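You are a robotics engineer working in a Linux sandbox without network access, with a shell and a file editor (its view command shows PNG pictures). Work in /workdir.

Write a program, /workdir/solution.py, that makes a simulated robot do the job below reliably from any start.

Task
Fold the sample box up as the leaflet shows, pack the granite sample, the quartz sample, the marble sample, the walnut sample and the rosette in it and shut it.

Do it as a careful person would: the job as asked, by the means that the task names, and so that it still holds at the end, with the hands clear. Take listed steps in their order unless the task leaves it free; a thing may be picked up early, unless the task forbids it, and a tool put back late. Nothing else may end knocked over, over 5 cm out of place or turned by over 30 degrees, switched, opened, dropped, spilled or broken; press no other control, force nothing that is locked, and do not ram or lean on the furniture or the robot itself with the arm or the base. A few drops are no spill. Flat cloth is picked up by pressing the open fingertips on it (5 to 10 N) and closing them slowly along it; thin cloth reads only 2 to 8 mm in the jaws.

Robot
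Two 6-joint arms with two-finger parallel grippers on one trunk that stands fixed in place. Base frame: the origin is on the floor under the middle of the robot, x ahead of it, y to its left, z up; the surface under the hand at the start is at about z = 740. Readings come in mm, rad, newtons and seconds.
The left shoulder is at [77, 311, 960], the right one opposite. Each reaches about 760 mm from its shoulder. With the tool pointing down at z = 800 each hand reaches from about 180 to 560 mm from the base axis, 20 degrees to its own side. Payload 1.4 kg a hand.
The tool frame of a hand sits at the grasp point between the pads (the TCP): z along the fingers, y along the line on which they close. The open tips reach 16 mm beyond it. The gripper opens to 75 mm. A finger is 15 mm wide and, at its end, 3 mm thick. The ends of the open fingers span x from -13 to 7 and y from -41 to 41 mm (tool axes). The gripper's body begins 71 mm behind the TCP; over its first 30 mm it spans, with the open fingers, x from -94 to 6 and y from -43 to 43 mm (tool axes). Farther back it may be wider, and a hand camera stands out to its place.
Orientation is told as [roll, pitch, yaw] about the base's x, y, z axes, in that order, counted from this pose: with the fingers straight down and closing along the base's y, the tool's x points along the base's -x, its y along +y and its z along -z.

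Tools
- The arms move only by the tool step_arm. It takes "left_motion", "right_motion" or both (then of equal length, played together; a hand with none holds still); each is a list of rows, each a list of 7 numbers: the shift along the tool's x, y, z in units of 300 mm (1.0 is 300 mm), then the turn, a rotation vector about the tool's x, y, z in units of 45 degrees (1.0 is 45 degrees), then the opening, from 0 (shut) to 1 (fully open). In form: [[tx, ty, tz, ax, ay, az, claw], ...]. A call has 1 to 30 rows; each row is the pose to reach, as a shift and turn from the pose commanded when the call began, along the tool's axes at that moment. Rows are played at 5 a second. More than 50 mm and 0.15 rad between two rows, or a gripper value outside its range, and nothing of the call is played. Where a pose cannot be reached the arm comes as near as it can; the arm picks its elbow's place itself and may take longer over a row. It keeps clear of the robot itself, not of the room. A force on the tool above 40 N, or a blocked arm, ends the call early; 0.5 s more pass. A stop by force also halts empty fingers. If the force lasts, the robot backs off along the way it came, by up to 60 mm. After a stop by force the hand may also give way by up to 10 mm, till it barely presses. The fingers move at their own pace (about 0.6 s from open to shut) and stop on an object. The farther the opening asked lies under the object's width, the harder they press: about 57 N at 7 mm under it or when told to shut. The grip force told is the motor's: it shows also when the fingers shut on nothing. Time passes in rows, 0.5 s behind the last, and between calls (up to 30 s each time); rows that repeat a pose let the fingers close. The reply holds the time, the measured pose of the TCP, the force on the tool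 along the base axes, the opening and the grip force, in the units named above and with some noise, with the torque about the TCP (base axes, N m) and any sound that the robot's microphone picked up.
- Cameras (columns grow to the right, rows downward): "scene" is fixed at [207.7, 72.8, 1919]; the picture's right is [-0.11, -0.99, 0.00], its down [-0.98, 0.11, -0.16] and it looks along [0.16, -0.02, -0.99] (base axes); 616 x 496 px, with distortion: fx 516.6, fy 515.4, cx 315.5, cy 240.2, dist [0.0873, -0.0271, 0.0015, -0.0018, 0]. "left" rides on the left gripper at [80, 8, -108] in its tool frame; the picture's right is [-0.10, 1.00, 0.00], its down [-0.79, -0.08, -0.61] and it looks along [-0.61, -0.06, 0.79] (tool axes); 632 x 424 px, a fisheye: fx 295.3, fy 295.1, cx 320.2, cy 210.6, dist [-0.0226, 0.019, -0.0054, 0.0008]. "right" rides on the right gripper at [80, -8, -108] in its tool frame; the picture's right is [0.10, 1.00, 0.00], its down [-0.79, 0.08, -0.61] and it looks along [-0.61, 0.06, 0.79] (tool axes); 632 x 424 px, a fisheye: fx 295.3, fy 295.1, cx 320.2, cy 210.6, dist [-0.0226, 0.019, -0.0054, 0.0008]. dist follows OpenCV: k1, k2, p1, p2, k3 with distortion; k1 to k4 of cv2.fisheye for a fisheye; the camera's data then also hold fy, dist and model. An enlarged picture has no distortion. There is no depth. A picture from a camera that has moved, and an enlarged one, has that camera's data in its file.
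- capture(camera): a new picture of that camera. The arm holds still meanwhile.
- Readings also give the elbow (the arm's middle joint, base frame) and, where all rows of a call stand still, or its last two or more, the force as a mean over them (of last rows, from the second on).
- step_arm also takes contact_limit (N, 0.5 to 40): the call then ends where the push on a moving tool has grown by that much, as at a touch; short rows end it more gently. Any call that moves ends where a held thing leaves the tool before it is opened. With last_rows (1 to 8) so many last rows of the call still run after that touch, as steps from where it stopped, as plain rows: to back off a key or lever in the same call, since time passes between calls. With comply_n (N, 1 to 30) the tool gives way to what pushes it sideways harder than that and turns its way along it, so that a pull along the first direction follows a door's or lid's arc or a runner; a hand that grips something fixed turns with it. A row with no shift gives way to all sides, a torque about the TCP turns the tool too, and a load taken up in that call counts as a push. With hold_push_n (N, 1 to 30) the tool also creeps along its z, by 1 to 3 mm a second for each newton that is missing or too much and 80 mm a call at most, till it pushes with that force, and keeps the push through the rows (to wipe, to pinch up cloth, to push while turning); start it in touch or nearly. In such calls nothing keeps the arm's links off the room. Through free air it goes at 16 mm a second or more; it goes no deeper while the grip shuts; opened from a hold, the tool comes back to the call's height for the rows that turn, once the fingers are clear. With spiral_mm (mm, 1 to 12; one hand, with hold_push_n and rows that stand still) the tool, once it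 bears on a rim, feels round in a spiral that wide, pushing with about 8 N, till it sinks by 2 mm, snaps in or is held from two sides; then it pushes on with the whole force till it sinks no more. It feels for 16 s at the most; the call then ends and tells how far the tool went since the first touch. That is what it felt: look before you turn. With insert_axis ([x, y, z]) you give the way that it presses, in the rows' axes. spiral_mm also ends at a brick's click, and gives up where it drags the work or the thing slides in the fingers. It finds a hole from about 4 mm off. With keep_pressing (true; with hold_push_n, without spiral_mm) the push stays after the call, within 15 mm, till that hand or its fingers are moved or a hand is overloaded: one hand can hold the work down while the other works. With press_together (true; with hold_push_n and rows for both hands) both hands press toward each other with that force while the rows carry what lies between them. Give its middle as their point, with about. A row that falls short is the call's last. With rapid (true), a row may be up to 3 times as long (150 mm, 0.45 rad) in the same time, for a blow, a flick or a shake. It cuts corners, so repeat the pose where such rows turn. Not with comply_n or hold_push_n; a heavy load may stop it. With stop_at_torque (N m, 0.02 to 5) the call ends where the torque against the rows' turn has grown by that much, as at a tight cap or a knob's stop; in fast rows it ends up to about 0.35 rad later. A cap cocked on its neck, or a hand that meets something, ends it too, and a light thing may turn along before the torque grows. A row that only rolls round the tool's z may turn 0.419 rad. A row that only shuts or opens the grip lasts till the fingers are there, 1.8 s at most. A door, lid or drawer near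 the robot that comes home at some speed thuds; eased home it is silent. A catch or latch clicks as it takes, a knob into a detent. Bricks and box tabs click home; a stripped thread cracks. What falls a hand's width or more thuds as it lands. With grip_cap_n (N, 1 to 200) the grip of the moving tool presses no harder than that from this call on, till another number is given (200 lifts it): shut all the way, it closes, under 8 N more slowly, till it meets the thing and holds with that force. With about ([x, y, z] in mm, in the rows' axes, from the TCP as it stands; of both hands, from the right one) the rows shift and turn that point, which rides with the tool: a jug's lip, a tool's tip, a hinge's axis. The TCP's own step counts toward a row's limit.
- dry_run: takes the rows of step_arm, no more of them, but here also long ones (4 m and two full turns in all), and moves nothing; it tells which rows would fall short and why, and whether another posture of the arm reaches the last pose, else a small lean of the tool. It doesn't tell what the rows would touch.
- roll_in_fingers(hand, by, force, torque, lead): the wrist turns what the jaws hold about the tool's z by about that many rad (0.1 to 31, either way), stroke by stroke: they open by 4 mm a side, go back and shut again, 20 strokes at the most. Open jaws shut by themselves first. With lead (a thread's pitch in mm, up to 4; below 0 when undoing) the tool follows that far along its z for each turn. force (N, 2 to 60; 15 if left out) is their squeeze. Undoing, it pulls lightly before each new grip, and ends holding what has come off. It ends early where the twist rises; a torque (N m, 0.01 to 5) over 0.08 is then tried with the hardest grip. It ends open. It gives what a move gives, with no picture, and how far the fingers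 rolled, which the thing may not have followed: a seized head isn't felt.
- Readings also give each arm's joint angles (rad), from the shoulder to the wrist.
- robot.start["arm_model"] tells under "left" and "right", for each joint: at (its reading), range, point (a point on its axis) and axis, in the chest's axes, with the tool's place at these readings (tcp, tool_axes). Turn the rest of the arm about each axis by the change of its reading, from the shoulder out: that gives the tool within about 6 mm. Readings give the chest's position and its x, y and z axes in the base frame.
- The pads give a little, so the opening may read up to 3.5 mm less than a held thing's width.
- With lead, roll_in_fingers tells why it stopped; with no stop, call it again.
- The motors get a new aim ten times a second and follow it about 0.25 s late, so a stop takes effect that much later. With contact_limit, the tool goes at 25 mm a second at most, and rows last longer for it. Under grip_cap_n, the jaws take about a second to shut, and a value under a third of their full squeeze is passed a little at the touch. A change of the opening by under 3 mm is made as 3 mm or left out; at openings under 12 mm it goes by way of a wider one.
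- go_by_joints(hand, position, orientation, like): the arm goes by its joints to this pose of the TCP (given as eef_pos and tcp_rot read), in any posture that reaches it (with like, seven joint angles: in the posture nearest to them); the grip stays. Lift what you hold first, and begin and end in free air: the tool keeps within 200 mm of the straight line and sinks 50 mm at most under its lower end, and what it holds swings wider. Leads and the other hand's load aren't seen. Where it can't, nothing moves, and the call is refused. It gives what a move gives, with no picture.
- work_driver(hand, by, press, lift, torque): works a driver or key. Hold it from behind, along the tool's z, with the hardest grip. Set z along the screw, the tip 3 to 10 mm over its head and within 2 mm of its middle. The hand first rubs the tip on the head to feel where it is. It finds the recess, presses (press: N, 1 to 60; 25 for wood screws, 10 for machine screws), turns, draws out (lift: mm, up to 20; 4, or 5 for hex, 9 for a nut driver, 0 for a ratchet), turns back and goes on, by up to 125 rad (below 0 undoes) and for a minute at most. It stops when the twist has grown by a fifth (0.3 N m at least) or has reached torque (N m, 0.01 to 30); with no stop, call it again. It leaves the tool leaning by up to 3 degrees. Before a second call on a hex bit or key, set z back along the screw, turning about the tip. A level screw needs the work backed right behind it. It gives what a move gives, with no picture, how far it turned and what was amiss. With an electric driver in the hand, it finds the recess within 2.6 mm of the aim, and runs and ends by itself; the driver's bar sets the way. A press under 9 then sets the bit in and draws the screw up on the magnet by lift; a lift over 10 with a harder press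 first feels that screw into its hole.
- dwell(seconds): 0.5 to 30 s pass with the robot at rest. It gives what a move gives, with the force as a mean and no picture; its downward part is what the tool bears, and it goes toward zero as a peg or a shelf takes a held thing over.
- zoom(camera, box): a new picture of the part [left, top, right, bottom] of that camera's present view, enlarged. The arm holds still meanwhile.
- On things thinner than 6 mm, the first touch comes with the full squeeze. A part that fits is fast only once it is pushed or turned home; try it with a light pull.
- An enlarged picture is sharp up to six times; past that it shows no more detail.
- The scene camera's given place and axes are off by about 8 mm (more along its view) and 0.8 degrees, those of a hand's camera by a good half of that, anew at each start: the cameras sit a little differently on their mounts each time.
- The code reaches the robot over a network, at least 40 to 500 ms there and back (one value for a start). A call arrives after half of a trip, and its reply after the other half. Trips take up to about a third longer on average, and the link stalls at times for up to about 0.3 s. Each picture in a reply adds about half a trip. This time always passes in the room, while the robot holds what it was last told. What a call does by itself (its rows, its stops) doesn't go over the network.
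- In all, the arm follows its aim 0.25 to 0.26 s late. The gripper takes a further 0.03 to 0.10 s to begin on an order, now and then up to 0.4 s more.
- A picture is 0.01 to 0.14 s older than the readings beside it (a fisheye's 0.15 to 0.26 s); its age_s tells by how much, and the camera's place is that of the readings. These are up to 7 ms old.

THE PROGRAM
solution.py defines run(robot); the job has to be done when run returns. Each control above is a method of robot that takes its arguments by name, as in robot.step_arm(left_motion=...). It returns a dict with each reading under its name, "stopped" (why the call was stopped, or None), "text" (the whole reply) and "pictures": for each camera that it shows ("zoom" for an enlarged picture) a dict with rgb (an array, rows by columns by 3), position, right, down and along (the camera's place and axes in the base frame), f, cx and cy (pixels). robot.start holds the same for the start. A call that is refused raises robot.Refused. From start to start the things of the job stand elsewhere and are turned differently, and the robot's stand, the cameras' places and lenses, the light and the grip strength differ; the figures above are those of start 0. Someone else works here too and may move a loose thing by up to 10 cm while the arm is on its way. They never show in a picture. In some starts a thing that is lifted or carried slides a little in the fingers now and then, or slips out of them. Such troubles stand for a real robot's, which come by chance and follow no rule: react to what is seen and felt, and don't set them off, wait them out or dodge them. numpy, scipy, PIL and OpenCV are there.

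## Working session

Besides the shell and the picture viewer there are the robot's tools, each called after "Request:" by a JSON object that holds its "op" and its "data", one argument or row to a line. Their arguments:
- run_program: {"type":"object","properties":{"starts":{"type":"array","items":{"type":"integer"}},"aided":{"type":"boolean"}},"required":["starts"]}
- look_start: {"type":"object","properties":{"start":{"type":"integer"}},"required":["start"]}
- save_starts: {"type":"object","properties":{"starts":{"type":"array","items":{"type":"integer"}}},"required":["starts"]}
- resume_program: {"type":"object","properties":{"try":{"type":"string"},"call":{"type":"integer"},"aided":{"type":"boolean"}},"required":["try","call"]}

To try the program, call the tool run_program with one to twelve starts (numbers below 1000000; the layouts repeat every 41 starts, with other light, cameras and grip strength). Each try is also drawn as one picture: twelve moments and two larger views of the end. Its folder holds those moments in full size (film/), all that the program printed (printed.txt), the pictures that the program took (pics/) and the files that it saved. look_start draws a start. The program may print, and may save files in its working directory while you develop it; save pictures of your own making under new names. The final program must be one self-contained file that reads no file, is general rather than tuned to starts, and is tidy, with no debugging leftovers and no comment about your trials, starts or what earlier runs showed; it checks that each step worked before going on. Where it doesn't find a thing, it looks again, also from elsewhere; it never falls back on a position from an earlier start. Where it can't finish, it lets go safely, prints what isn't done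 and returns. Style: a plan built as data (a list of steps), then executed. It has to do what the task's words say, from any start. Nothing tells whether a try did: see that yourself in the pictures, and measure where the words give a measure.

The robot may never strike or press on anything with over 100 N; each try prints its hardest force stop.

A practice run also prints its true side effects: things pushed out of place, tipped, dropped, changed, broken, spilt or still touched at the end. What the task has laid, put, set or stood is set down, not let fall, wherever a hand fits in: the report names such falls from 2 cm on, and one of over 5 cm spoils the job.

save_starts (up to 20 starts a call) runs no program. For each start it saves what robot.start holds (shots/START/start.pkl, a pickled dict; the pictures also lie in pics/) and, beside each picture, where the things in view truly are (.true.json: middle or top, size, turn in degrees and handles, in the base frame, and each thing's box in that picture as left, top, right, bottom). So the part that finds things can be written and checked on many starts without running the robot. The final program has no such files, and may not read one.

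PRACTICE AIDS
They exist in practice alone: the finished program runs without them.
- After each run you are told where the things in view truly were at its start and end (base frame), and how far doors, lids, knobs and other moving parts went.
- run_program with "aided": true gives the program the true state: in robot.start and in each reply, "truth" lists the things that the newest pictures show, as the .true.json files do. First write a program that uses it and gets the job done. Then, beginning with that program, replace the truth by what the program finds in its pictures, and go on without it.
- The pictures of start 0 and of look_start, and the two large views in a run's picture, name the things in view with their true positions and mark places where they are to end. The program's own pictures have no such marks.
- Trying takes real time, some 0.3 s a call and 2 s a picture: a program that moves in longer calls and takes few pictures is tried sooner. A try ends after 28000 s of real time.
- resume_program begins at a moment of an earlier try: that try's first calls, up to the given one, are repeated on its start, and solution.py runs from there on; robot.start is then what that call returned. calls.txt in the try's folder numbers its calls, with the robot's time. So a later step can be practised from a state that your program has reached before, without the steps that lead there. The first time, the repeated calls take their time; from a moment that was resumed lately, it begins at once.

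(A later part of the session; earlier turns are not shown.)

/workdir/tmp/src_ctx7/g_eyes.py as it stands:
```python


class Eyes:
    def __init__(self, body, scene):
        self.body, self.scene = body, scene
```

```bash
cd /workdir; cat src/g_eyes.py | sed -n '/^class BlockShape/,$p'
```

```text
class BlockShape:
    """A sample; `hides` tells which points something else covers."""

    def __init__(self, name, hides=None, frame=Pose()):
        self.hides, self.frame = hides, frame
        half, points, along, faces = vec(*SAMPLES[name]) / 2, [], [], []
        for k, a, b in product(range(3), (-1, 1), (-1, 1)):
            e, first, second = np.eye(3)[k], a * np.eye(3)[k - 1], b * np.eye(3)[k - 2]
            for t in np.linspace(-0.8, 0.8, 2 if k == 2 else 7):
                points.append((t * e + first + second) * half + half * UP), along.append(e), faces.append((first, second))
        self.points, self.along, self.faces = np.array(points), np.array(along), np.array(faces)

    def outline(self, states, eye, every=1):
        pose = self.frame @ state_poses(states)
        points, turn, faces = pose.spread(self.points[::every]), Pose(0 * pose.p, pose.R), self.faces[::every]
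        shown = [(turn.spread(faces[:, k]) * (eye - points)).sum(-1) > 0 for k in (0, 1)]
        kind = np.where(shown[0] & shown[1], WEAK, np.where(shown[0] | shown[1], ANY, HIDDEN))
        kind = np.where(self.points[::every, 2] < 1, np.minimum(kind, WEAK), kind)
        if self.hides:
            kind[self.hides(eye, points)] = HIDDEN
        return points, turn.spread(self.along[::every]), turn.spread(faces.sum(1)), kind


class Rigid:
    """A shape that is moved as a whole, and so looks as it does in one state."""

    def __init__(self, shape, state):
        self.shape, self.state = shape, state

    def outline(self, states, eye, every=1):
        points, along, out, kind = (a[0] for a in self.shape.outline(self.state[None], eye, every))
        move, seen = state_poses(states) @ state_poses(self.state).inv(), kind != HIDDEN
        turn = Pose(0 * move.p, move.R)
        return move.spread(points[seen]), turn.spread(along[seen]), turn.spread(out[seen]), np.tile(kind[seen], (len(states), 1))


def in_picture(sight, points, along, out):
    """Places of edge points in a picture, their outward normals and the pixels that a millimetre takes there."""
    uv = sight.project(points)
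    d = unit(sight.project(points + along) - uv + 1e-9)
    normal = np.stack([d[..., 1], -d[..., 0]], -1)
    normal *= np.where(((sight.project(points + out) - uv) * normal).sum(-1) < 0, -1, 1)[..., None]
    return uv, normal, sight.focal[0] / norm(points - sight.pose.p)


def merits(sight, points, along, out, kind, tolerance):
    """How well each edge point is borne out within a tolerance (mm), and its kind as this picture has it."""
    kind = np.where(sight.sees(points), kind, HIDDEN)
    merit, seen = np.zeros(kind.shape), kind != HIDDEN
    if seen.any():
        uv, normal, scale = in_picture(sight, points[seen], along[seen], out[seen])
        merit[seen] = sight.search(uv, normal, kind[seen], np.hypot(0.8, tolerance * scale))[0]
    return merit, kind


def scores(sights, shape, states, tolerance, every=1):
    """How well each of these states of a shape fits the pictures."""
    total = np.zeros(len(states))
    for sight, first in product(sights, range(0, len(states), 200)):
        merit, kind = merits(sight, *shape.outline(states[first:first + 200], sight.pose.p, every), tolerance)
        total[first:first + 200] += every * (WEIGHT[kind] * (merit - CHANCE[kind])).sum(1)
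    return total


def polish(sights, shape, state, prior, doubt, tolerances=(3, 2, 1.4, 1)):
    """Draws a shape onto the edges near it; gives the state and the doubt that is left of each number."""
    for tolerance in tolerances:
        H, b = np.diag(doubt ** -2.0), (prior - state) / doubt ** 2
        for sight in sights:
            points, along, out, kind = shape.outline(state + np.r_[[0 * state], 0.01 * np.eye(len(state))], sight.pose.p)
            seen = (kind[0] != HIDDEN) & sight.sees(points[0])
            if seen.any():
                uv, normal, scale = in_picture(sight, points[0, seen], along[0, seen], out[0, seen])
                J = np.clip(((sight.project(points[1:, seen]) - uv) * normal).sum(-1).T / 0.01, -20, 20)
                merit, distance = sight.search(uv, normal, kind[0, seen], np.hypot(0.8, tolerance * scale))
                weight = merit * WEIGHT[kind[0, seen]] / (1.0 + (1.5 * scale) ** 2)
                H, b = H + (J.T * weight) @ J, b + (J.T * weight) @ distance
        state = state + np.linalg.solve(H, b)
    return state, np.sqrt(np.diag(np.linalg.inv(H)))


def around(state, *ranges):
    """States on a grid round a state; a range is the index of a number, how far it may change and in what steps."""
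    steps = np.meshgrid(*[np.arange(-far, far + step / 2, step) for _, far, step in ranges], indexing="ij")
    states = np.tile(state, (steps[0].size, 1))
    states[:, [r[0] for r in ranges]] += np.stack([s.ravel() for s in steps], 1)
    return states


def peaks(states, score, apart, count):
    """The best states that lie well apart."""
    best, score = [], score.copy()
    while len(best) < count and score.max() > -np.inf:
        best.append(states[score.argmax()])
        score[np.maximum(norm(states[:, :2] - best[-1][:2]) / apart[0], np.abs(wrap(states[:, 2] - best[-1][2])) / apart[1]) < 1] = -np.inf
    return best


def unlikely(change, doubt):
    """What a change costs in score; it grows slowly, as things are sometimes moved far."""
    return 2 * np.log1p((change / doubt) ** 2)


def borne_out(sights, shape, state):
    """The merit of each edge point that must show, and whether it is in view, for each picture."""
    found = [merits(sight, *shape.outline(state[None], sight.pose.p), 1.6) for sight in sights]
    shown = np.array([np.isin(kind[0], (STRONG, ANY)) for _, kind in found])
    return np.array([merit[0] for merit, _ in found]) * shown, shown


# -------------------------------------------------------- finding the things

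COLOURS = {"granite sample": (-0.45, 0.21, 0.52), "quartz sample": (0.25, 0.21, 0.52), "marble sample": (0.33, 0.29, 0.55),
           "walnut sample": (-0.4, 0.02, 0.2), "rosette": (0.45, 0.21, 0.51)}    # as top_colour tells them
CELL = 5.0
FIELD = np.stack(np.meshgrid(np.arange(0, 1100, CELL), np.arange(-900, 700, CELL), [TABLE_Z], indexing="ij"), -1)[:, :, 0]


def find_blank(sights):
    """The pose of the flat blank and the shots of it; no shots where it is not found."""
    seen = np.array([sight.sees(FIELD) for sight in sights])
    evidence = sum(sight.at(sight.white - sight.table, FIELD) * s for sight, s in zip(sights, seen)) / (0.5 + seen.sum(0))
    states, score = [], []
    for yaw in range(0, 360, 5):
        inside = cv2.fillPoly(np.zeros((161, 161), np.float32), [np.int32(np.round(OUTLINE @ rz(yaw)[:2, :2].T / CELL + 80))[:, ::-1]], 1)
        ring = cv2.dilate(inside, np.ones((13, 13))) - inside
        fit = cv2.filter2D(np.float32(evidence), -1, inside / inside.sum() - ring / ring.sum(), borderType=cv2.BORDER_CONSTANT)
        states.append((*FIELD[np.unravel_index(fit.argmax(), fit.shape)][:2], yaw, 0, 0, 0)), score.append(fit.max())
    tries = []
    for state in peaks(np.array(states), np.array(score), (40, 20), 4):
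        fits = [(sight, *fit_blank(sight, state_poses(state))) for sight in sights]
        tries.append([fit for fit in fits if fit[3] > 60])
    fits = max(tries, key=lambda fits: sum(fit[3] for fit in fits))
    if sum(fit[3] for fit in fits) < 170:
        return None, []
    sight, camera = max(fits, key=lambda fit: fit[3])[:2]
    place = sight.pose @ camera.inv()
    return on_table(*place.p[:2], place.yaw()), [(sight.arm.name, sight.q, camera, H) for sight, camera, H, _ in fits]


def find_leaflet(sights, masks):
    """The pose of the leaflet, a pale board that leans back with wood before and beside its foot."""
    across = np.linspace(-195, 195, 9)
    inside = np.array([(x, y, 0) for x in (15, 60) for y in across] + [(x, y, 0) for x in (35, 85, 110) for y in (-198, 198)])
    beside = np.array([(x, y, 0) for x in (10, 35, 60, 85, 110) for y in (-224, 224)] + [(-10, y, 17) for y in across])
    points, sign = np.r_[inside, beside], np.r_[np.ones(len(inside)), -np.ones(len(beside))]
    state = vec(700, -100, 0, 0, -60, 0)
    for ranges in ((0, 250, 12), (1, 300, 12), (2, 15, 5)), ((0, 16, 4), (1, 16, 4), (2, 5, 1)):
        states = around(state, *ranges)
        places, score = state_poses(states).spread(points), 0
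        for sight, mask in zip(sights, masks):
            inner, outer = np.moveaxis(sight.at(np.dstack([0.5 * sight.white - sight.table, sight.table - 0.5]) * mask[..., None], places), -1, 0)
            score = score + np.where(sign > 0, inner, outer).sum(1)
        state = states[score.argmax()]
    return state_poses(state)


def map_table(sights, masks):
    """The corners of the table top: the rectangle that holds the most wood and the least else."""
    evidence = -0.01 + sum(sight.at((sight.table - 0.55) * mask, FIELD) for sight, mask in zip(sights, masks))
    spans = [slice(None), slice(None)]
    for axis in (1, 0, 1, 0):
        total = np.r_[0, np.cumsum((evidence[spans[0]] if axis else evidence[:, spans[1]].T).sum(0))]
        spans[axis] = slice(*np.unravel_index(np.triu(total - total[:, None]).argmax(), (len(total),) * 2))
    top = FIELD[spans[0], spans[1]]
    return top[0, 0, :2], top[-1, -1, :2]


def find_lumps(sights, masks, corners):
    """The middles of what has a sample's size and is paler or darker than the wood round it, the likeliest first."""
    points = FIELD + 12 * UP
    on_top = ((points[..., :2] > corners[0]) & (points[..., :2] < corners[1])).all(-1)
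    seen = np.array([on_top * sight.at(mask, points) * (400 / norm(points - sight.pose.p)) ** 2 for sight, mask in zip(sights, masks)])
    shade = np.array([np.log(sight.at(sight.rgb, points)[..., 0] + 10.0) - np.log(sight.wood[0]) for sight in sights])
    shade, wood = ((seen * a).sum(0) / (seen.sum(0) + 1e-6) for a in (shade, [sight.at(sight.table, points) for sight in sights]))
    radius = CELL * norm(np.moveaxis(np.mgrid[-13:14, -13:14], 0, -1))
    disc, ring = (np.float32(where / where.sum()) for where in (radius < 24, (radius > 50) & (radius < 62)))
    wood *= np.clip(1.3 + 3.5 * (shade - cv2.filter2D(shade * wood, -1, ring) / (cv2.filter2D(wood, -1, ring) + 0.01)), 0, 1)
    fit = cv2.filter2D(seen.any(0) - wood, -1, disc) * np.sqrt(np.abs(cv2.filter2D(wood, -1, ring)))
    found = (fit > 0.35) & (fit == ndimage.maximum_filter(fit, 15))
    return FIELD[found][np.argsort(-fit[found]), :2]


def fit_block(sights, shape, state, far, turn, others=()):
    """A sample near a state and off the places of others: its state, its score and the share of its edges that is borne out."""
    states = around(state, (0, far, 4), (1, far, 4), (2, turn, 7.5))
    nearest = np.min([norm(states[:, :2] - other) for other in others] + [np.full(len(states), 99)], 0)
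    states = states[nearest >= min(40, nearest.max())]
    state = states[scores(sights, shape, states, 3.5, 2).argmax()]
    state = polish(sights, shape, state, state, vec(10, 10, 15, 1, 0.3, 0.3))[0]
    merit, shown = borne_out(sights, shape, state)
    return state, scores(sights, shape, state[None], 1.6)[0], merit.sum() / (3 + shown.sum())


def top_colour(sights, pose):
    """The colour of a sample's top against the table's: logarithms of its brightness and of its shares of green and blue."""
    points = pose @ np.array([(x, y, 20) for x, y in product(np.linspace(-17, 17, 7), repeat=2)])
    colours = np.concatenate([(sight.at(sight.rgb, points)[sight.sees(points)] + 2.0) / sight.wood for sight in sights])
    red, green, blue = np.log(colours).T
    return np.median([green, green - red, blue - red], 1)


def find_samples(sights, masks, corners, names, hides):
    """The poses of those of the named samples that lie on the table."""
    found = []
    for middle in find_lumps(sights, masks, corners)[:len(names) + 4]:
        round_it = vec(*middle, TABLE_Z + 20) + 30 * np.r_[np.eye(3)[:2], -np.eye(3)[:2]]
        near = sorted((s for s in sights if s.sees(round_it).all()), key=lambda s: norm(s.pose.p - round_it[0]))[:3]
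        fits = {SAMPLES[name]: name for name in names if near}
        fits = {size: fit_block(near, BlockShape(name, hides), vec(*middle, 0, 0, 0, 0), 28, 45 if size[0] == size[1] else 90) for size, name in fits.items()}
        for name in names if near else ():
            state, score, _ = fits[SAMPLES[name]]
            unlike = (((top_colour(near, state_poses(state)) - COLOURS[name]) / (0.25, 0.04, 0.12)) ** 2).sum()
            if score > 4.5 * len(near):
                found.append((score / len(near) - 2 * np.log1p(unlike), name, on_table(*state[:3])))
    places = {}
    for _, name, place in sorted(found, key=lambda f: -f[0]):
        if name not in places and all(norm(place.p - other.p) > 44 for other in places.values()):
            places[name] = place
    return places


NEARBY, ANYWHERE = ((0, 144, 12), (1, 144, 12), (2, 45, 5)), ((0, 400, 20), (1, 800, 20), (2, 175, 10))


def rough_places(sights, scene, prior, ranges):
    """The states round a prior at which the box covers the most white and the least wood."""
    states, card = around(prior, *ranges), card_points(dict(zip(JOINTED, prior[6:])))
    states = states[outside(states[:, :2], *scene.corners) <= max(outside(prior[:2], *scene.corners), 0)]
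    shown, fit = [s.clear_of(scene.behind_leaflet) * (s.white - 2 * s.table) for s in sights], []
    for part in np.array_split(states, len(states) // 3000 + 1):
        places = state_poses(part).spread(card[::len(card) // 110])
        values = sum(s.at(image, places) for s, image in zip(sights, shown))
        fit.append(np.where(outside(places[..., :2], *scene.corners) < 0, values, values / 2).sum(1))
    return peaks(states, np.concatenate(fit), (2.1 * ranges[0][2], 2.2 * ranges[2][2]), 5 if ranges is NEARBY else 12)


def follow_box(sights, shape, prior, doubt, wide=()):
    """Fits the box to pictures, searching for it over the ranges in `wide`; gives its state, the doubt that is left,
    the share of its edges that is borne out and a score."""
    starts, found = [prior] + (rough_places(sights, shape.scene, prior, wide) if wide else []), []
    for start in starts:
        states = around(start, (0, 20, 4), (1, 20, 4), (2, 6, 2))
        fit = scores(sights, Rigid(shape, start), states, 3, 2) - unlikely(states[:, :3] - prior[:3], doubt[:3]).sum(1)
        found.append((fit.max(), states[fit.argmax()]))
    best = None
    for rough, state in sorted(found, key=lambda f: -f[0])[:2]:
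        if best and (rough < 0.6 * max(f[0] for f in found) or norm(state[:2] - best[1][:2]) < 6):
            break
        state, left = settle_box(sights, shape, state, prior, doubt, wide)
        score = scores(sights, shape, state[None], 1.6)[0] - unlikely(state - prior, doubt).sum()
        best = (score, state, left) if best is None or score > best[0] else best
    merit, shown = borne_out(sights, shape, best[1])
    return best[1], best[2], merit.sum() / (5 + shown.sum()), best[0]


FOLLOWS = {"back wall": "lid", "lid": "lid flap", "front wall": "wall top", "wall top": "inner wall"}
STEEPEST = {"lid flap": 82, "wall top": 94, "inner wall": 126, "right lid wing": 112, "left lid wing": 112}


def settle_box(sights, shape, state, prior, doubt, wide):
    """Tries each doubtful crease at all its angles and draws the whole onto the edges."""
    spread = np.zeros(len(state))

    def drawn(state):
        return polish(sights, shape, state, np.where(np.abs(state - prior) > 2 * doubt, state, prior), doubt)

    state, left = drawn(state)
    for _ in range(2 if wide else 0):
        merit, shown = (a.sum(0) for a in borne_out(sights, shape, state))
        amiss = np.bincount(shape.own, 0.5 * shown - merit, len(PANELS))[1:] > 1
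        amiss = {name for name, bad in zip(JOINTED, amiss) if bad}
        for _ in range(3):
            amiss |= {PANELS[name].parent for name in amiss if name != "floor"}
        for i, name in enumerate(JOINTED, 6):
            if doubt[i] < (0.4 if name in amiss else 6):
                continue
            angles = np.r_[state[i], np.arange(-60 if name == "lid" else -4, STEEPEST.get(name, 105), 1.5)]
            states = np.tile(state, (len(angles), 1))
            states[:, i] = angles
            if name in FOLLOWS:
                level = states.copy()
                level[:, 6 + JOINTED.index(FOLLOWS[name])] -= angles - state[i]
                states = np.r_[states, level]
            fit = scores(sights, shape, states, 2.2) - unlikely(states - prior, doubt) @ np.where(doubt < 6, 2.0, 1.0)
            state, weight = states[fit.argmax()], np.exp((fit - fit.max()) / 1.2)
            spread[i] = np.sqrt(np.average((states[:, i] - state[i]) ** 2, weights=weight))
        state, left = drawn(state)
    return state, np.minimum(np.maximum(left, spread), np.maximum(doubt, np.abs(state - prior)))
```

```bash
cd /workdir; ls; wc -l src/*.py; cat mk.sh; cat exp/e57.py
```

```text
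blank.py
cal.py
dt.sh
exp
fit.py
kin.py
lg.sh
mk.sh
montage.py
mv.sh
old
pics
pr.sh
runs
shots
show.py
sm.sh
solution.py
src
start0
state
tmp
vis.py
   198 src/a_base.py
   173 src/b_arm.py
   116 src/c_box.py
   119 src/d_view.py
   116 src/dev.py
   679 src/e_strokes.py
   304 src/f_room.py
   468 src/g_eyes.py
   250 src/h_watch.py
   441 src/i_job.py
   147 src/j_plan.py
  3011 total
#!/bin/bash
cd /workdir; cat src/[a-z]_*.py src/dev.py "$1" > solution.py; python3 -c "import solution"
def run(robot):
    dev_run(DevJob(Counter(robot)))
```

```bash
cd /workdir; cat src/g_eyes.py
```

```text
# ------------------------------------------------------------------ seeing

CARD_BLUE = 1.6    # white card has this many times the share of blue that the table's wood has


def gripper_shapes(gap):
    """Convex pieces of a gripper, in the tool's frame."""
    finger = [(6, 0, 16), (-6, 0, 16), (6, 3, 16), (-6, 3, 16), (6, 8, -12), (-34, 8, -12), (-57, 0, -35), (6, 0, -35)]
    root = [(6, 0, -12), (6, 8, -12), (-34, 8, -12), (-57, 0, -35), (-98, 0, -52), (-98, 25, -55), (6, 25, -55),
            (6, 0, -71), (6, 25, -71), (-98, 25, -71)]
    jaws = [(np.array(piece) + (0, gap / 2, 0)) * (1, s, 1) for piece in (finger, root) for s in (1, -1)]
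    return jaws + [np.array(list(product((-94, 8), (-52, 52), (-71, -105))), float)]


def past_gripper(view, mount, gap):
    """The mask of where a hand's camera sees past its own gripper."""
    own = np.zeros(view.rgb.shape[:2], np.uint8)
    for shape in gripper_shapes(gap):
        uv = view.project(np.linspace(shape[:, None], shape, 6).reshape(-1, 3), mount)
        cv2.fillConvexPoly(own, cv2.convexHull(np.int32(uv[uv[:, 0] > -500])), 1)
    free = cv2.circle(np.zeros_like(own), np.int32(view.centre), 306, 1, -1) * (1 - own)
    return cv2.erode(free, np.ones((9, 9)), borderValue=0).astype(np.float32)


def slopes(image, blur):
    image = cv2.GaussianBlur(image, (0, 0), blur)
    return np.dstack([cv2.Sobel(image, cv2.CV_32F, *d, scale=1 / 8) for d in ((1, 0), (0, 1))])


class Sight(View):
    """A picture of a hand's camera, with what hides things in it and where it shows wood, white and edges."""

    def __init__(self, picture, arm, other):
        super().__init__(picture)
        self.arm, self.q, self.gap, self.other = arm, arm.q, arm.width, balls(other.name, other.q + other.offset)
        self.place()
        red, green, blue = np.moveaxis(self.rgb.astype(np.float32) + 1, -1, 0)
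        soft = cv2.GaussianBlur(self.rgb.astype(np.float32) + 1, (0, 0), 1.0)
        share, bright = soft[..., 2] / soft[..., 0], np.percentile(soft[..., 0], 90)
        wood = (share > 0.4) & (share < 0.7) & (soft[..., 1] < 0.88 * soft[..., 0]) & (soft[..., 0] > 0.4 * bright) & (soft[..., 0] < 253)
        self.wood = np.median(soft[wood], 0) if wood.sum() > 1500 else vec(0.8, 0.62, 0.44) * bright
        k = self.wood[2] / self.wood[0]
        paleness = np.clip((share / k - 1) / (CARD_BLUE - 1), 0, 1.2)
        lit = np.clip((soft[..., 0] / self.wood[0] - 0.45) / 0.2, 0, 1)
        self.white = np.float32(lit * np.clip(paleness * 2.5 - 0.75, 0, 1))
        self.table = np.float32(lit * np.clip(1.5 - paleness * 3, 0, 1))
        card = np.float32(blue - k * red)
        level = cv2.blur(cv2.dilate(cv2.GaussianBlur(card, (0, 0), 1.0), np.ones((7, 7))), (5, 5))
        level = np.maximum(level, 0.25 * (CARD_BLUE - 1) * self.wood[2])
        self.edges = np.dstack([slopes(card, 0.8) / level[..., None], slopes(np.log(red + green + blue + 60), 0.8)]).astype(np.float32)

    def place(self):
        """Sets the camera's pose and the mask of the arms by the calibration."""
        self.pose = self.arm.pose_at(self.q) @ self.arm.mount
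        self.free = past_gripper(self, self.arm.mount, self.gap)
        for uv, far, radius in zip(self.project(self.other), norm(self.other - self.pose.p), BALL_RADII):
            if uv[0] > -500:
                cv2.circle(self.free, np.int32(uv), int(1.1 * self.focal[0] * np.arcsin(min(radius / far, 1))), 0, -1)

    def clear_of(self, *things):
        """The mask of where the picture shows neither the robot nor these things, given as tests of lines of sight."""
        height, width = self.free.shape
        flat = (np.mgrid[1.5:width:4, 1.5:height:4].T - self.centre) / self.focal
        angles, k = np.linspace(0, 1.4, 50), self.dist
        off = np.interp(norm(flat), angles * np.polyval([*k[3::-1], 1], angles ** 2), angles)[..., None]
        far = self.pose @ (1500 * np.concatenate([unit(flat) * np.sin(off), np.cos(off)], -1))
        covered = np.any([through(self.pose.p, far, *CHEST)] + [thing(self.pose.p, far) for thing in things], 0)
        return self.free * cv2.resize(cv2.erode(np.float32(~covered), np.ones((3, 3))), (width, height), interpolation=cv2.INTER_NEAREST)

    def sees(self, points):
        """Whether these points are in the picture and not behind the robot."""
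        return (self.at(self.free, points) > 0.99) & ~through(self.pose.p, points, *CHEST)

    def at(self, image, points):
        return sample(image, self.project(points))

    def search(self, uv, normal, kind, spread):
        """The best edge near each place along its normal, within about `spread` pixels: its merit and its distance."""
        reach = int(np.clip(2 * np.percentile(spread, 80), 2, 30)) + 1
        steps = np.arange(-reach, reach + 1, dtype=np.float32)
        n = np.float32(normal)[:, None]
        g = sample(self.edges, np.float32(uv)[:, None] + steps[:, None] * n)
        across, along = g[..., ::2] * n[..., :1] + g[..., 1::2] * n[..., 1:], g[..., ::2] * n[..., 1:] - g[..., 1::2] * n[..., :1]
        aligned = (across ** 2 / (across ** 2 + along ** 2 + 1e-9)) ** 2
        fall, shade = -across[..., 0] / 0.1, np.abs(across[..., 1]) / 0.03
        kind = kind[:, None]
        pale = np.where(kind == ANY, np.abs(fall), fall)
        use_shade = (kind != STRONG) & (shade > pale)
        value = np.where(use_shade, shade, pale)
        a, b, c = value[:, :-2], value[:, 1:-1], value[:, 2:]
        distance = steps[1:-1] + np.clip(0.5 * (a - c) / np.minimum(a - 2 * b + c, -1e-6), -0.5, 0.5)
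        merit = ((b >= a) & (b > c)) * np.clip(b, 0, 1) * np.where(use_shade, aligned[..., 1], aligned[..., 0])[:, 1:-1]
        merit = merit * np.exp(-0.5 * (distance / np.float32(spread)[:, None]) ** 2)
        best = np.arange(len(uv)), merit.argmax(1)
        return merit[best], distance[best]


# A shape gives, for states (rows of numbers) and an eye, points on its edges, the way along them, the way out of the
# shape, and their kind: hidden, white card against something else, card against card, or a change of any colour.

HIDDEN, STRONG, WEAK, ANY = range(4)
WEIGHT, CHANCE = vec(0, 1, 0.4, 1), vec(0, 0.35, 0.25, 0.35)
JOINTED = list(PANELS)[1:]


def state_poses(states):
    """States begin with x, y, yaw and then height, pitch and roll."""
    x, y, yaw, z, pitch, roll = np.moveaxis(states[..., :6], -1, 0)
    return Pose(np.stack([x, y, TABLE_Z + z], -1), rz(yaw) @ ry(pitch) @ rx(roll))


def state_of(pose, *more):
    return vec(*pose.p[:2], pose.yaw(), 0, 0, 0, *more)


def box_state(scene):
    return state_of(scene.box, *(scene.angles[name] for name in JOINTED))


class BoxShape:
    def __init__(self, scene):
        self.scene = scene
        flat, out, own, mate = [], [], [], []
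        names = list(PANELS)
        self.off = np.zeros((len(names), 540, 320), np.uint8)
        for i, panel in enumerate(PANELS.values()):
            inside = cv2.fillPoly(np.zeros((540, 320), np.uint8), [np.int32(np.round(panel.corners + (160, 200)))], 1)
            self.off[i] = np.minimum(ndimage.distance_transform_edt(1 - inside), 99)
        for i, (name, panel) in enumerate(PANELS.items()):
            for p, n in zip(*edge_points([panel.corners] + (SLOTS if name == "floor" else []), 8, 6)):
                creases = [j for j, other in enumerate(PANELS.values()) if other.parent and name in (names[j], other.parent)
                           and abs((p - other.crease[:2]) @ other.out[:2]) < 1 and self.off[j, int(p[1] + 200), int(p[0] + 160)] < 3]
                if not creases or creases == [i]:
                    flat.append((*p, CARD / 2)), out.append((*n, 0)), own.append(i), mate.append(names.index(panel.parent) if creases else i)
        self.flat, self.out, self.own, self.mate = (np.array(a) for a in (flat, out, own, mate))
        self.body = (self.own[:, None] == np.arange(len(names))) | (self.mate[:, None] == np.arange(len(names)))

    @staticmethod
    def panels(states):
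        box, poses = state_poses(states), fold(dict(zip(["floor"] + JOINTED, np.r_[[0 * states[:, 0]], states[:, 6:].T])))
        poses = [box @ pose for pose in poses.values()]
        return Pose(np.stack([a.p for a in poses], 1), np.stack([a.R for a in poses], 1))

    def crossings(self, panels, eye, points):
        """For each point (rows) and panel (columns): how far behind the point its line of sight passes, and how far beside."""
        back = panels.inv()
        eyes = np.float32(back @ eye[..., None, :])[:, :, None]
        rays = np.float32(points - eye[..., None, :])[:, None] @ np.float32(panels.R)
        t = (CARD / 2 - eyes[..., 2]) / (rays[..., 2] + np.float32(1e-6))
        u, v = (np.clip(eyes[..., k] + t * rays[..., k] + (160.5, 200.5)[k], 0, (319, 539)[k]).astype(int) for k in (0, 1))
        beside = np.where(t > 0, self.off[np.arange(len(PANELS))[:, None], v, u], 99)
        return np.swapaxes((t - 1) * np.float32(norm(points - eye[..., None, :]))[:, None], 1, 2), np.swapaxes(beside, 1, 2)

    def hides(self, eye, points):
        """Whether the box, as it is known, stands before these points."""
        behind, beside = self.crossings(self.panels(box_state(self.scene)[None]), eye, points.reshape(1, -1, 3))
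        return ((behind < -3) & (beside < 3)).any(-1).reshape(points.shape[:-1])

    def outline(self, states, eye, every=1):
        flat, out, own, mate, body = (a[::every] for a in (self.flat, self.out, self.own, self.mate, self.body))
        panels = self.panels(states)
        side = np.sign((panels.inv() @ eye[..., None, :])[..., 2] - CARD / 2)
        frames = panels[:, own]
        points, out, face = frames @ flat, (frames.R @ out[..., None])[..., 0], frames.R[..., 2]
        along, ray = np.cross(face, out), unit(points - eye[..., None, :])
        rim = unit(np.cross(along, ray)) * -side[:, own, None]
        rim *= np.sign((rim * out).sum(-1))[..., None]
        crease = own != mate
        points = points + CARD / 2 * np.where(crease[:, None], rim, face * side[:, own, None])
        behind, beside = self.crossings(panels, eye, points)
        hidden = (~body & (behind < -2.5) & (beside < 1.5)).any(-1) | crease & (side[:, own] == side[:, mate])
        on_card = (~body & (beside < 3.5)).any(-1)
        on_card |= self.scene.behind_leaflet(eye[..., None, :], points + 900 * ray)
        cut_shows = ~crease & (-(out * ray).sum(-1) > norm(points - eye[..., None, :]) / 900)
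        return points, along, rim, np.where(hidden, HIDDEN, np.where(on_card & ~cut_shows, WEAK, STRONG))


class BlockShape:
    """A sample; `hides` tells which points something else covers."""

    def __init__(self, name, hides=None, frame=Pose()):
        self.hides, self.frame = hides, frame
        half, points, along, faces = vec(*SAMPLES[name]) / 2, [], [], []
        for k, a, b in product(range(3), (-1, 1), (-1, 1)):
            e, first, second = np.eye(3)[k], a * np.eye(3)[k - 1], b * np.eye(3)[k - 2]
            for t in np.linspace(-0.8, 0.8, 2 if k == 2 else 7):
                points.append((t * e + first + second) * half + half * UP), along.append(e), faces.append((first, second))
        self.points, self.along, self.faces = np.array(points), np.array(along), np.array(faces)

    def outline(self, states, eye, every=1):
        pose = self.frame @ state_poses(states)
        points, turn, faces = pose.spread(self.points[::every]), Pose(0 * pose.p, pose.R), self.faces[::every]
        shown = [(turn.spread(faces[:, k]) * (eye - points)).sum(-1) > 0 for k in (0, 1)]
        kind = np.where(shown[0] & shown[1], WEAK, np.where(shown[0] | shown[1], ANY, HIDDEN))
        kind = np.where(self.points[::every, 2] < 1, np.minimum(kind, WEAK), kind)
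        if self.hides:
            kind[self.hides(eye, points)] = HIDDEN
        return points, turn.spread(self.along[::every]), turn.spread(faces.sum(1)), kind


class Rigid:
    """A shape that is moved as a whole, and so looks as it does in one state."""

    def __init__(self, shape, state):
        self.shape, self.state = shape, state

    def outline(self, states, eye, every=1):
        points, along, out, kind = (a[0] for a in self.shape.outline(self.state[None], eye, every))
        move, seen = state_poses(states) @ state_poses(self.state).inv(), kind != HIDDEN
        turn = Pose(0 * move.p, move.R)
        return move.spread(points[seen]), turn.spread(along[seen]), turn.spread(out[seen]), np.tile(kind[seen], (len(states), 1))


def in_picture(sight, points, along, out):
    """Places of edge points in a picture, their outward normals and the pixels that a millimetre takes there."""
    uv = sight.project(points)
    d = unit(sight.project(points + along) - uv + 1e-9)
    normal = np.stack([d[..., 1], -d[..., 0]], -1)
    normal *= np.where(((sight.project(points + out) - uv) * normal).sum(-1) < 0, -1, 1)[..., None]
    return uv, normal, sight.focal[0] / norm(points - sight.pose.p)


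def merits(sight, points, along, out, kind, tolerance):
    """How well each edge point is borne out within a tolerance (mm), and its kind as this picture has it."""
    kind = np.where(sight.sees(points), kind, HIDDEN)
    merit, seen = np.zeros(kind.shape), kind != HIDDEN
    if seen.any():
        uv, normal, scale = in_picture(sight, points[seen], along[seen], out[seen])
        merit[seen] = sight.search(uv, normal, kind[seen], np.hypot(0.8, tolerance * scale))[0]
    return merit, kind


def scores(sights, shape, states, tolerance, every=1):
    """How well each of these states of a shape fits the pictures."""
    total = np.zeros(len(states))
    for sight, first in product(sights, range(0, len(states), 200)):
        merit, kind = merits(sight, *shape.outline(states[first:first + 200], sight.pose.p, every), tolerance)
        total[first:first + 200] += every * (WEIGHT[kind] * (merit - CHANCE[kind])).sum(1)
    return total


def polish(sights, shape, state, prior, doubt, tolerances=(3, 2, 1.4, 1)):
    """Draws a shape onto the edges near it; gives the state and the doubt that is left of each number."""
    for tolerance in tolerances:
        H, b = np.diag(doubt ** -2.0), (prior - state) / doubt ** 2
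        for sight in sights:
            points, along, out, kind = shape.outline(state + np.r_[[0 * state], 0.01 * np.eye(len(state))], sight.pose.p)
            seen = (kind[0] != HIDDEN) & sight.sees(points[0])
            if seen.any():
                uv, normal, scale = in_picture(sight, points[0, seen], along[0, seen], out[0, seen])
                J = np.clip(((sight.project(points[1:, seen]) - uv) * normal).sum(-1).T / 0.01, -20, 20)
                merit, distance = sight.search(uv, normal, kind[0, seen], np.hypot(0.8, tolerance * scale))
                weight = merit * WEIGHT[kind[0, seen]] / (1.0 + (1.5 * scale) ** 2)
                H, b = H + (J.T * weight) @ J, b + (J.T * weight) @ distance
        state = state + np.linalg.solve(H, b)
    return state, np.sqrt(np.diag(np.linalg.inv(H)))


def around(state, *ranges):
    """States on a grid round a state; a range is the index of a number, how far it may change and in what steps."""
    steps = np.meshgrid(*[np.arange(-far, far + step / 2, step) for _, far, step in ranges], indexing="ij")
    states = np.tile(state, (steps[0].size, 1))
    states[:, [r[0] for r in ranges]] += np.stack([s.ravel() for s in steps], 1)
    return states


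def peaks(states, score, apart, count):
    """The best states that lie well apart."""
    best, score = [], score.copy()
    while len(best) < count and score.max() > -np.inf:
        best.append(states[score.argmax()])
        score[np.maximum(norm(states[:, :2] - best[-1][:2]) / apart[0], np.abs(wrap(states[:, 2] - best[-1][2])) / apart[1]) < 1] = -np.inf
    return best


def unlikely(change, doubt):
    """What a change costs in score; it grows slowly, as things are sometimes moved far."""
    return 2 * np.log1p((change / doubt) ** 2)


def borne_out(sights, shape, state):
    """The merit of each edge point that must show, and whether it is in view, for each picture."""
    found = [merits(sight, *shape.outline(state[None], sight.pose.p), 1.6) for sight in sights]
    shown = np.array([np.isin(kind[0], (STRONG, ANY)) for _, kind in found])
    return np.array([merit[0] for merit, _ in found]) * shown, shown


# -------------------------------------------------------- finding the things

COLOURS = {"granite sample": (-0.45, 0.21, 0.52), "quartz sample": (0.25, 0.21, 0.52), "marble sample": (0.33, 0.29, 0.55),
           "walnut sample": (-0.4, 0.02, 0.2), "rosette": (0.45, 0.21, 0.51)}    # as top_colour tells them
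CELL = 5.0
FIELD = np.stack(np.meshgrid(np.arange(0, 1100, CELL), np.arange(-900, 700, CELL), [TABLE_Z], indexing="ij"), -1)[:, :, 0]


def find_blank(sights):
    """The pose of the flat blank and the shots of it; no shots where it is not found."""
    seen = np.array([sight.sees(FIELD) for sight in sights])
    evidence = sum(sight.at(sight.white - sight.table, FIELD) * s for sight, s in zip(sights, seen)) / (0.5 + seen.sum(0))
    states, score = [], []
    for yaw in range(0, 360, 5):
        inside = cv2.fillPoly(np.zeros((161, 161), np.float32), [np.int32(np.round(OUTLINE @ rz(yaw)[:2, :2].T / CELL + 80))[:, ::-1]], 1)
        ring = cv2.dilate(inside, np.ones((13, 13))) - inside
        fit = cv2.filter2D(np.float32(evidence), -1, inside / inside.sum() - ring / ring.sum(), borderType=cv2.BORDER_CONSTANT)
        states.append((*FIELD[np.unravel_index(fit.argmax(), fit.shape)][:2], yaw, 0, 0, 0)), score.append(fit.max())
    tries = []
    for state in peaks(np.array(states), np.array(score), (40, 20), 4):
        fits = [(sight, *fit_blank(sight, state_poses(state))) for sight in sights]
        tries.append([fit for fit in fits if fit[3] > 60])
    fits = max(tries, key=lambda fits: sum(fit[3] for fit in fits))
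    if sum(fit[3] for fit in fits) < 170:
        return None, []
    sight, camera = max(fits, key=lambda fit: fit[3])[:2]
    place = sight.pose @ camera.inv()
    return on_table(*place.p[:2], place.yaw()), [(sight.arm.name, sight.q, camera, H) for sight, camera, H, _ in fits]


def find_leaflet(sights, masks):
    """The pose of the leaflet, a pale board that leans back with wood before and beside its foot."""
    across = np.linspace(-195, 195, 9)
    inside = np.array([(x, y, 0) for x in (15, 60) for y in across] + [(x, y, 0) for x in (35, 85, 110) for y in (-198, 198)])
    beside = np.array([(x, y, 0) for x in (10, 35, 60, 85, 110) for y in (-224, 224)] + [(-10, y, 17) for y in across])
    points, sign = np.r_[inside, beside], np.r_[np.ones(len(inside)), -np.ones(len(beside))]
    state = vec(700, -100, 0, 0, -60, 0)
    for ranges in ((0, 250, 12), (1, 300, 12), (2, 15, 5)), ((0, 16, 4), (1, 16, 4), (2, 5, 1)):
        states = around(state, *ranges)
        places, score = state_poses(states).spread(points), 0
        for sight, mask in zip(sights, masks):
            inner, outer = np.moveaxis(sight.at(np.dstack([0.5 * sight.white - sight.table, sight.table - 0.5]) * mask[..., None], places), -1, 0)
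            score = score + np.where(sign > 0, inner, outer).sum(1)
        state = states[score.argmax()]
    return state_poses(state)


def map_table(sights, masks):
    """The corners of the table top: the rectangle that holds the most wood and the least else."""
    evidence = -0.01 + sum(sight.at((sight.table - 0.55) * mask, FIELD) for sight, mask in zip(sights, masks))
    spans = [slice(None), slice(None)]
    for axis in (1, 0, 1, 0):
        total = np.r_[0, np.cumsum((evidence[spans[0]] if axis else evidence[:, spans[1]].T).sum(0))]
        spans[axis] = slice(*np.unravel_index(np.triu(total - total[:, None]).argmax(), (len(total),) * 2))
    top = FIELD[spans[0], spans[1]]
    return top[0, 0, :2], top[-1, -1, :2]


def find_lumps(sights, masks, corners):
    """The middles of what has a sample's size and is paler or darker than the wood round it, the likeliest first."""
    points = FIELD + 12 * UP
    on_top = ((points[..., :2] > corners[0]) & (points[..., :2] < corners[1])).all(-1)
    seen = np.array([on_top * sight.at(mask, points) * (400 / norm(points - sight.pose.p)) ** 2 for sight, mask in zip(sights, masks)])
    shade = np.array([np.log(sight.at(sight.rgb, points)[..., 0] + 10.0) - np.log(sight.wood[0]) for sight in sights])
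    shade, wood = ((seen * a).sum(0) / (seen.sum(0) + 1e-6) for a in (shade, [sight.at(sight.table, points) for sight in sights]))
    radius = CELL * norm(np.moveaxis(np.mgrid[-13:14, -13:14], 0, -1))
    disc, ring = (np.float32(where / where.sum()) for where in (radius < 24, (radius > 50) & (radius < 62)))
    wood *= np.clip(1.3 + 3.5 * (shade - cv2.filter2D(shade * wood, -1, ring) / (cv2.filter2D(wood, -1, ring) + 0.01)), 0, 1)
    fit = cv2.filter2D(seen.any(0) - wood, -1, disc) * np.sqrt(np.abs(cv2.filter2D(wood, -1, ring)))
    found = (fit > 0.35) & (fit == ndimage.maximum_filter(fit, 15))
    return FIELD[found][np.argsort(-fit[found]), :2]


def fit_block(sights, shape, state, far, turn, others=()):
    """A sample near a state and off the places of others: its state, its score and the share of its edges that is borne out."""
    states = around(state, (0, far, 4), (1, far, 4), (2, turn, 7.5))
    nearest = np.min([norm(states[:, :2] - other) for other in others] + [np.full(len(states), 99)], 0)
    states = states[nearest >= min(40, nearest.max())]
    state = states[scores(sights, shape, states, 3.5, 2).argmax()]
    state = polish(sights, shape, state, state, vec(10, 10, 15, 1, 0.3, 0.3))[0]
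    merit, shown = borne_out(sights, shape, state)
    return state, scores(sights, shape, state[None], 1.6)[0], merit.sum() / (3 + shown.sum())


def top_colour(sights, pose):
    """The colour of a sample's top against the table's: logarithms of its brightness and of its shares of green and blue."""
    points = pose @ np.array([(x, y, 20) for x, y in product(np.linspace(-17, 17, 7), repeat=2)])
    colours = np.concatenate([(sight.at(sight.rgb, points)[sight.sees(points)] + 2.0) / sight.wood for sight in sights])
    red, green, blue = np.log(colours).T
    return np.median([green, green - red, blue - red], 1)


def find_samples(sights, masks, corners, names, hides):
    """The poses of those of the named samples that lie on the table."""
    found = []
    for middle in find_lumps(sights, masks, corners)[:len(names) + 4]:
        round_it = vec(*middle, TABLE_Z + 20) + 30 * np.r_[np.eye(3)[:2], -np.eye(3)[:2]]
        near = sorted((s for s in sights if s.sees(round_it).all()), key=lambda s: norm(s.pose.p - round_it[0]))[:3]
        fits = {SAMPLES[name]: name for name in names if near}
        fits = {size: fit_block(near, BlockShape(name, hides), vec(*middle, 0, 0, 0, 0), 28, 45 if size[0] == size[1] else 90) for size, name in fits.items()}
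        for name in names if near else ():
            state, score, _ = fits[SAMPLES[name]]
            unlike = (((top_colour(near, state_poses(state)) - COLOURS[name]) / (0.25, 0.04, 0.12)) ** 2).sum()
            if score > 4.5 * len(near):
                found.append((score / len(near) - 2 * np.log1p(unlike), name, on_table(*state[:3])))
    places = {}
    for _, name, place in sorted(found, key=lambda f: -f[0]):
        if name not in places and all(norm(place.p - other.p) > 44 for other in places.values()):
            places[name] = place
    return places


NEARBY, ANYWHERE = ((0, 144, 12), (1, 144, 12), (2, 45, 5)), ((0, 400, 20), (1, 800, 20), (2, 175, 10))


def rough_places(sights, scene, prior, ranges):
    """The states round a prior at which the box covers the most white and the least wood."""
    states, card = around(prior, *ranges), card_points(dict(zip(JOINTED, prior[6:])))
    states = states[outside(states[:, :2], *scene.corners) <= max(outside(prior[:2], *scene.corners), 0)]
    shown, fit = [s.clear_of(scene.behind_leaflet) * (s.white - 2 * s.table) for s in sights], []
    for part in np.array_split(states, len(states) // 3000 + 1):
        places = state_poses(part).spread(card[::len(card) // 110])
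        values = sum(s.at(image, places) for s, image in zip(sights, shown))
        fit.append(np.where(outside(places[..., :2], *scene.corners) < 0, values, values / 2).sum(1))
    return peaks(states, np.concatenate(fit), (2.1 * ranges[0][2], 2.2 * ranges[2][2]), 5 if ranges is NEARBY else 12)


def follow_box(sights, shape, prior, doubt, wide=()):
    """Fits the box to pictures, searching for it over the ranges in `wide`; gives its state, the doubt that is left,
    the share of its edges that is borne out and a score."""
    starts, found = [prior] + (rough_places(sights, shape.scene, prior, wide) if wide else []), []
    for start in starts:
        states = around(start, (0, 20, 4), (1, 20, 4), (2, 6, 2))
        fit = scores(sights, Rigid(shape, start), states, 3, 2) - unlikely(states[:, :3] - prior[:3], doubt[:3]).sum(1)
        found.append((fit.max(), states[fit.argmax()]))
    best = None
    for rough, state in sorted(found, key=lambda f: -f[0])[:2]:
        if best and (rough < 0.6 * max(f[0] for f in found) or norm(state[:2] - best[1][:2]) < 6):
            break
        state, left = settle_box(sights, shape, state, prior, doubt, wide)
        score = scores(sights, shape, state[None], 1.6)[0] - unlikely(state - prior, doubt).sum()
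        best = (score, state, left) if best is None or score > best[0] else best
    merit, shown = borne_out(sights, shape, best[1])
    return best[1], best[2], merit.sum() / (5 + shown.sum()), best[0]


FOLLOWS = {"back wall": "lid", "lid": "lid flap", "front wall": "wall top", "wall top": "inner wall"}
STEEPEST = {"lid flap": 82, "wall top": 94, "inner wall": 126, "right lid wing": 112, "left lid wing": 112}


def settle_box(sights, shape, state, prior, doubt, wide):
    """Tries each doubtful crease at all its angles and draws the whole onto the edges."""
    spread = np.zeros(len(state))

    def drawn(state):
        return polish(sights, shape, state, np.where(np.abs(state - prior) > 2 * doubt, state, prior), doubt)

    state, left = drawn(state)
    for _ in range(2 if wide else 0):
        merit, shown = (a.sum(0) for a in borne_out(sights, shape, state))
        amiss = np.bincount(shape.own, 0.5 * shown - merit, len(PANELS))[1:] > 1
        amiss = {name for name, bad in zip(JOINTED, amiss) if bad}
        for _ in range(3):
            amiss |= {PANELS[name].parent for name in amiss if name != "floor"}
        for i, name in enumerate(JOINTED, 6):
            if doubt[i] < (0.4 if name in amiss else 6):
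                continue
            angles = np.r_[state[i], np.arange(-60 if name == "lid" else -4, STEEPEST.get(name, 105), 1.5)]
            states = np.tile(state, (len(angles), 1))
            states[:, i] = angles
            if name in FOLLOWS:
                level = states.copy()
                level[:, 6 + JOINTED.index(FOLLOWS[name])] -= angles - state[i]
                states = np.r_[states, level]
            fit = scores(sights, shape, states, 2.2) - unlikely(states - prior, doubt) @ np.where(doubt < 6, 2.0, 1.0)
            state, weight = states[fit.argmax()], np.exp((fit - fit.max()) / 1.2)
            spread[i] = np.sqrt(np.average((states[:, i] - state[i]) ** 2, weights=weight))
        state, left = drawn(state)
    return state, np.minimum(np.maximum(left, spread), np.maximum(doubt, np.abs(state - prior)))
```

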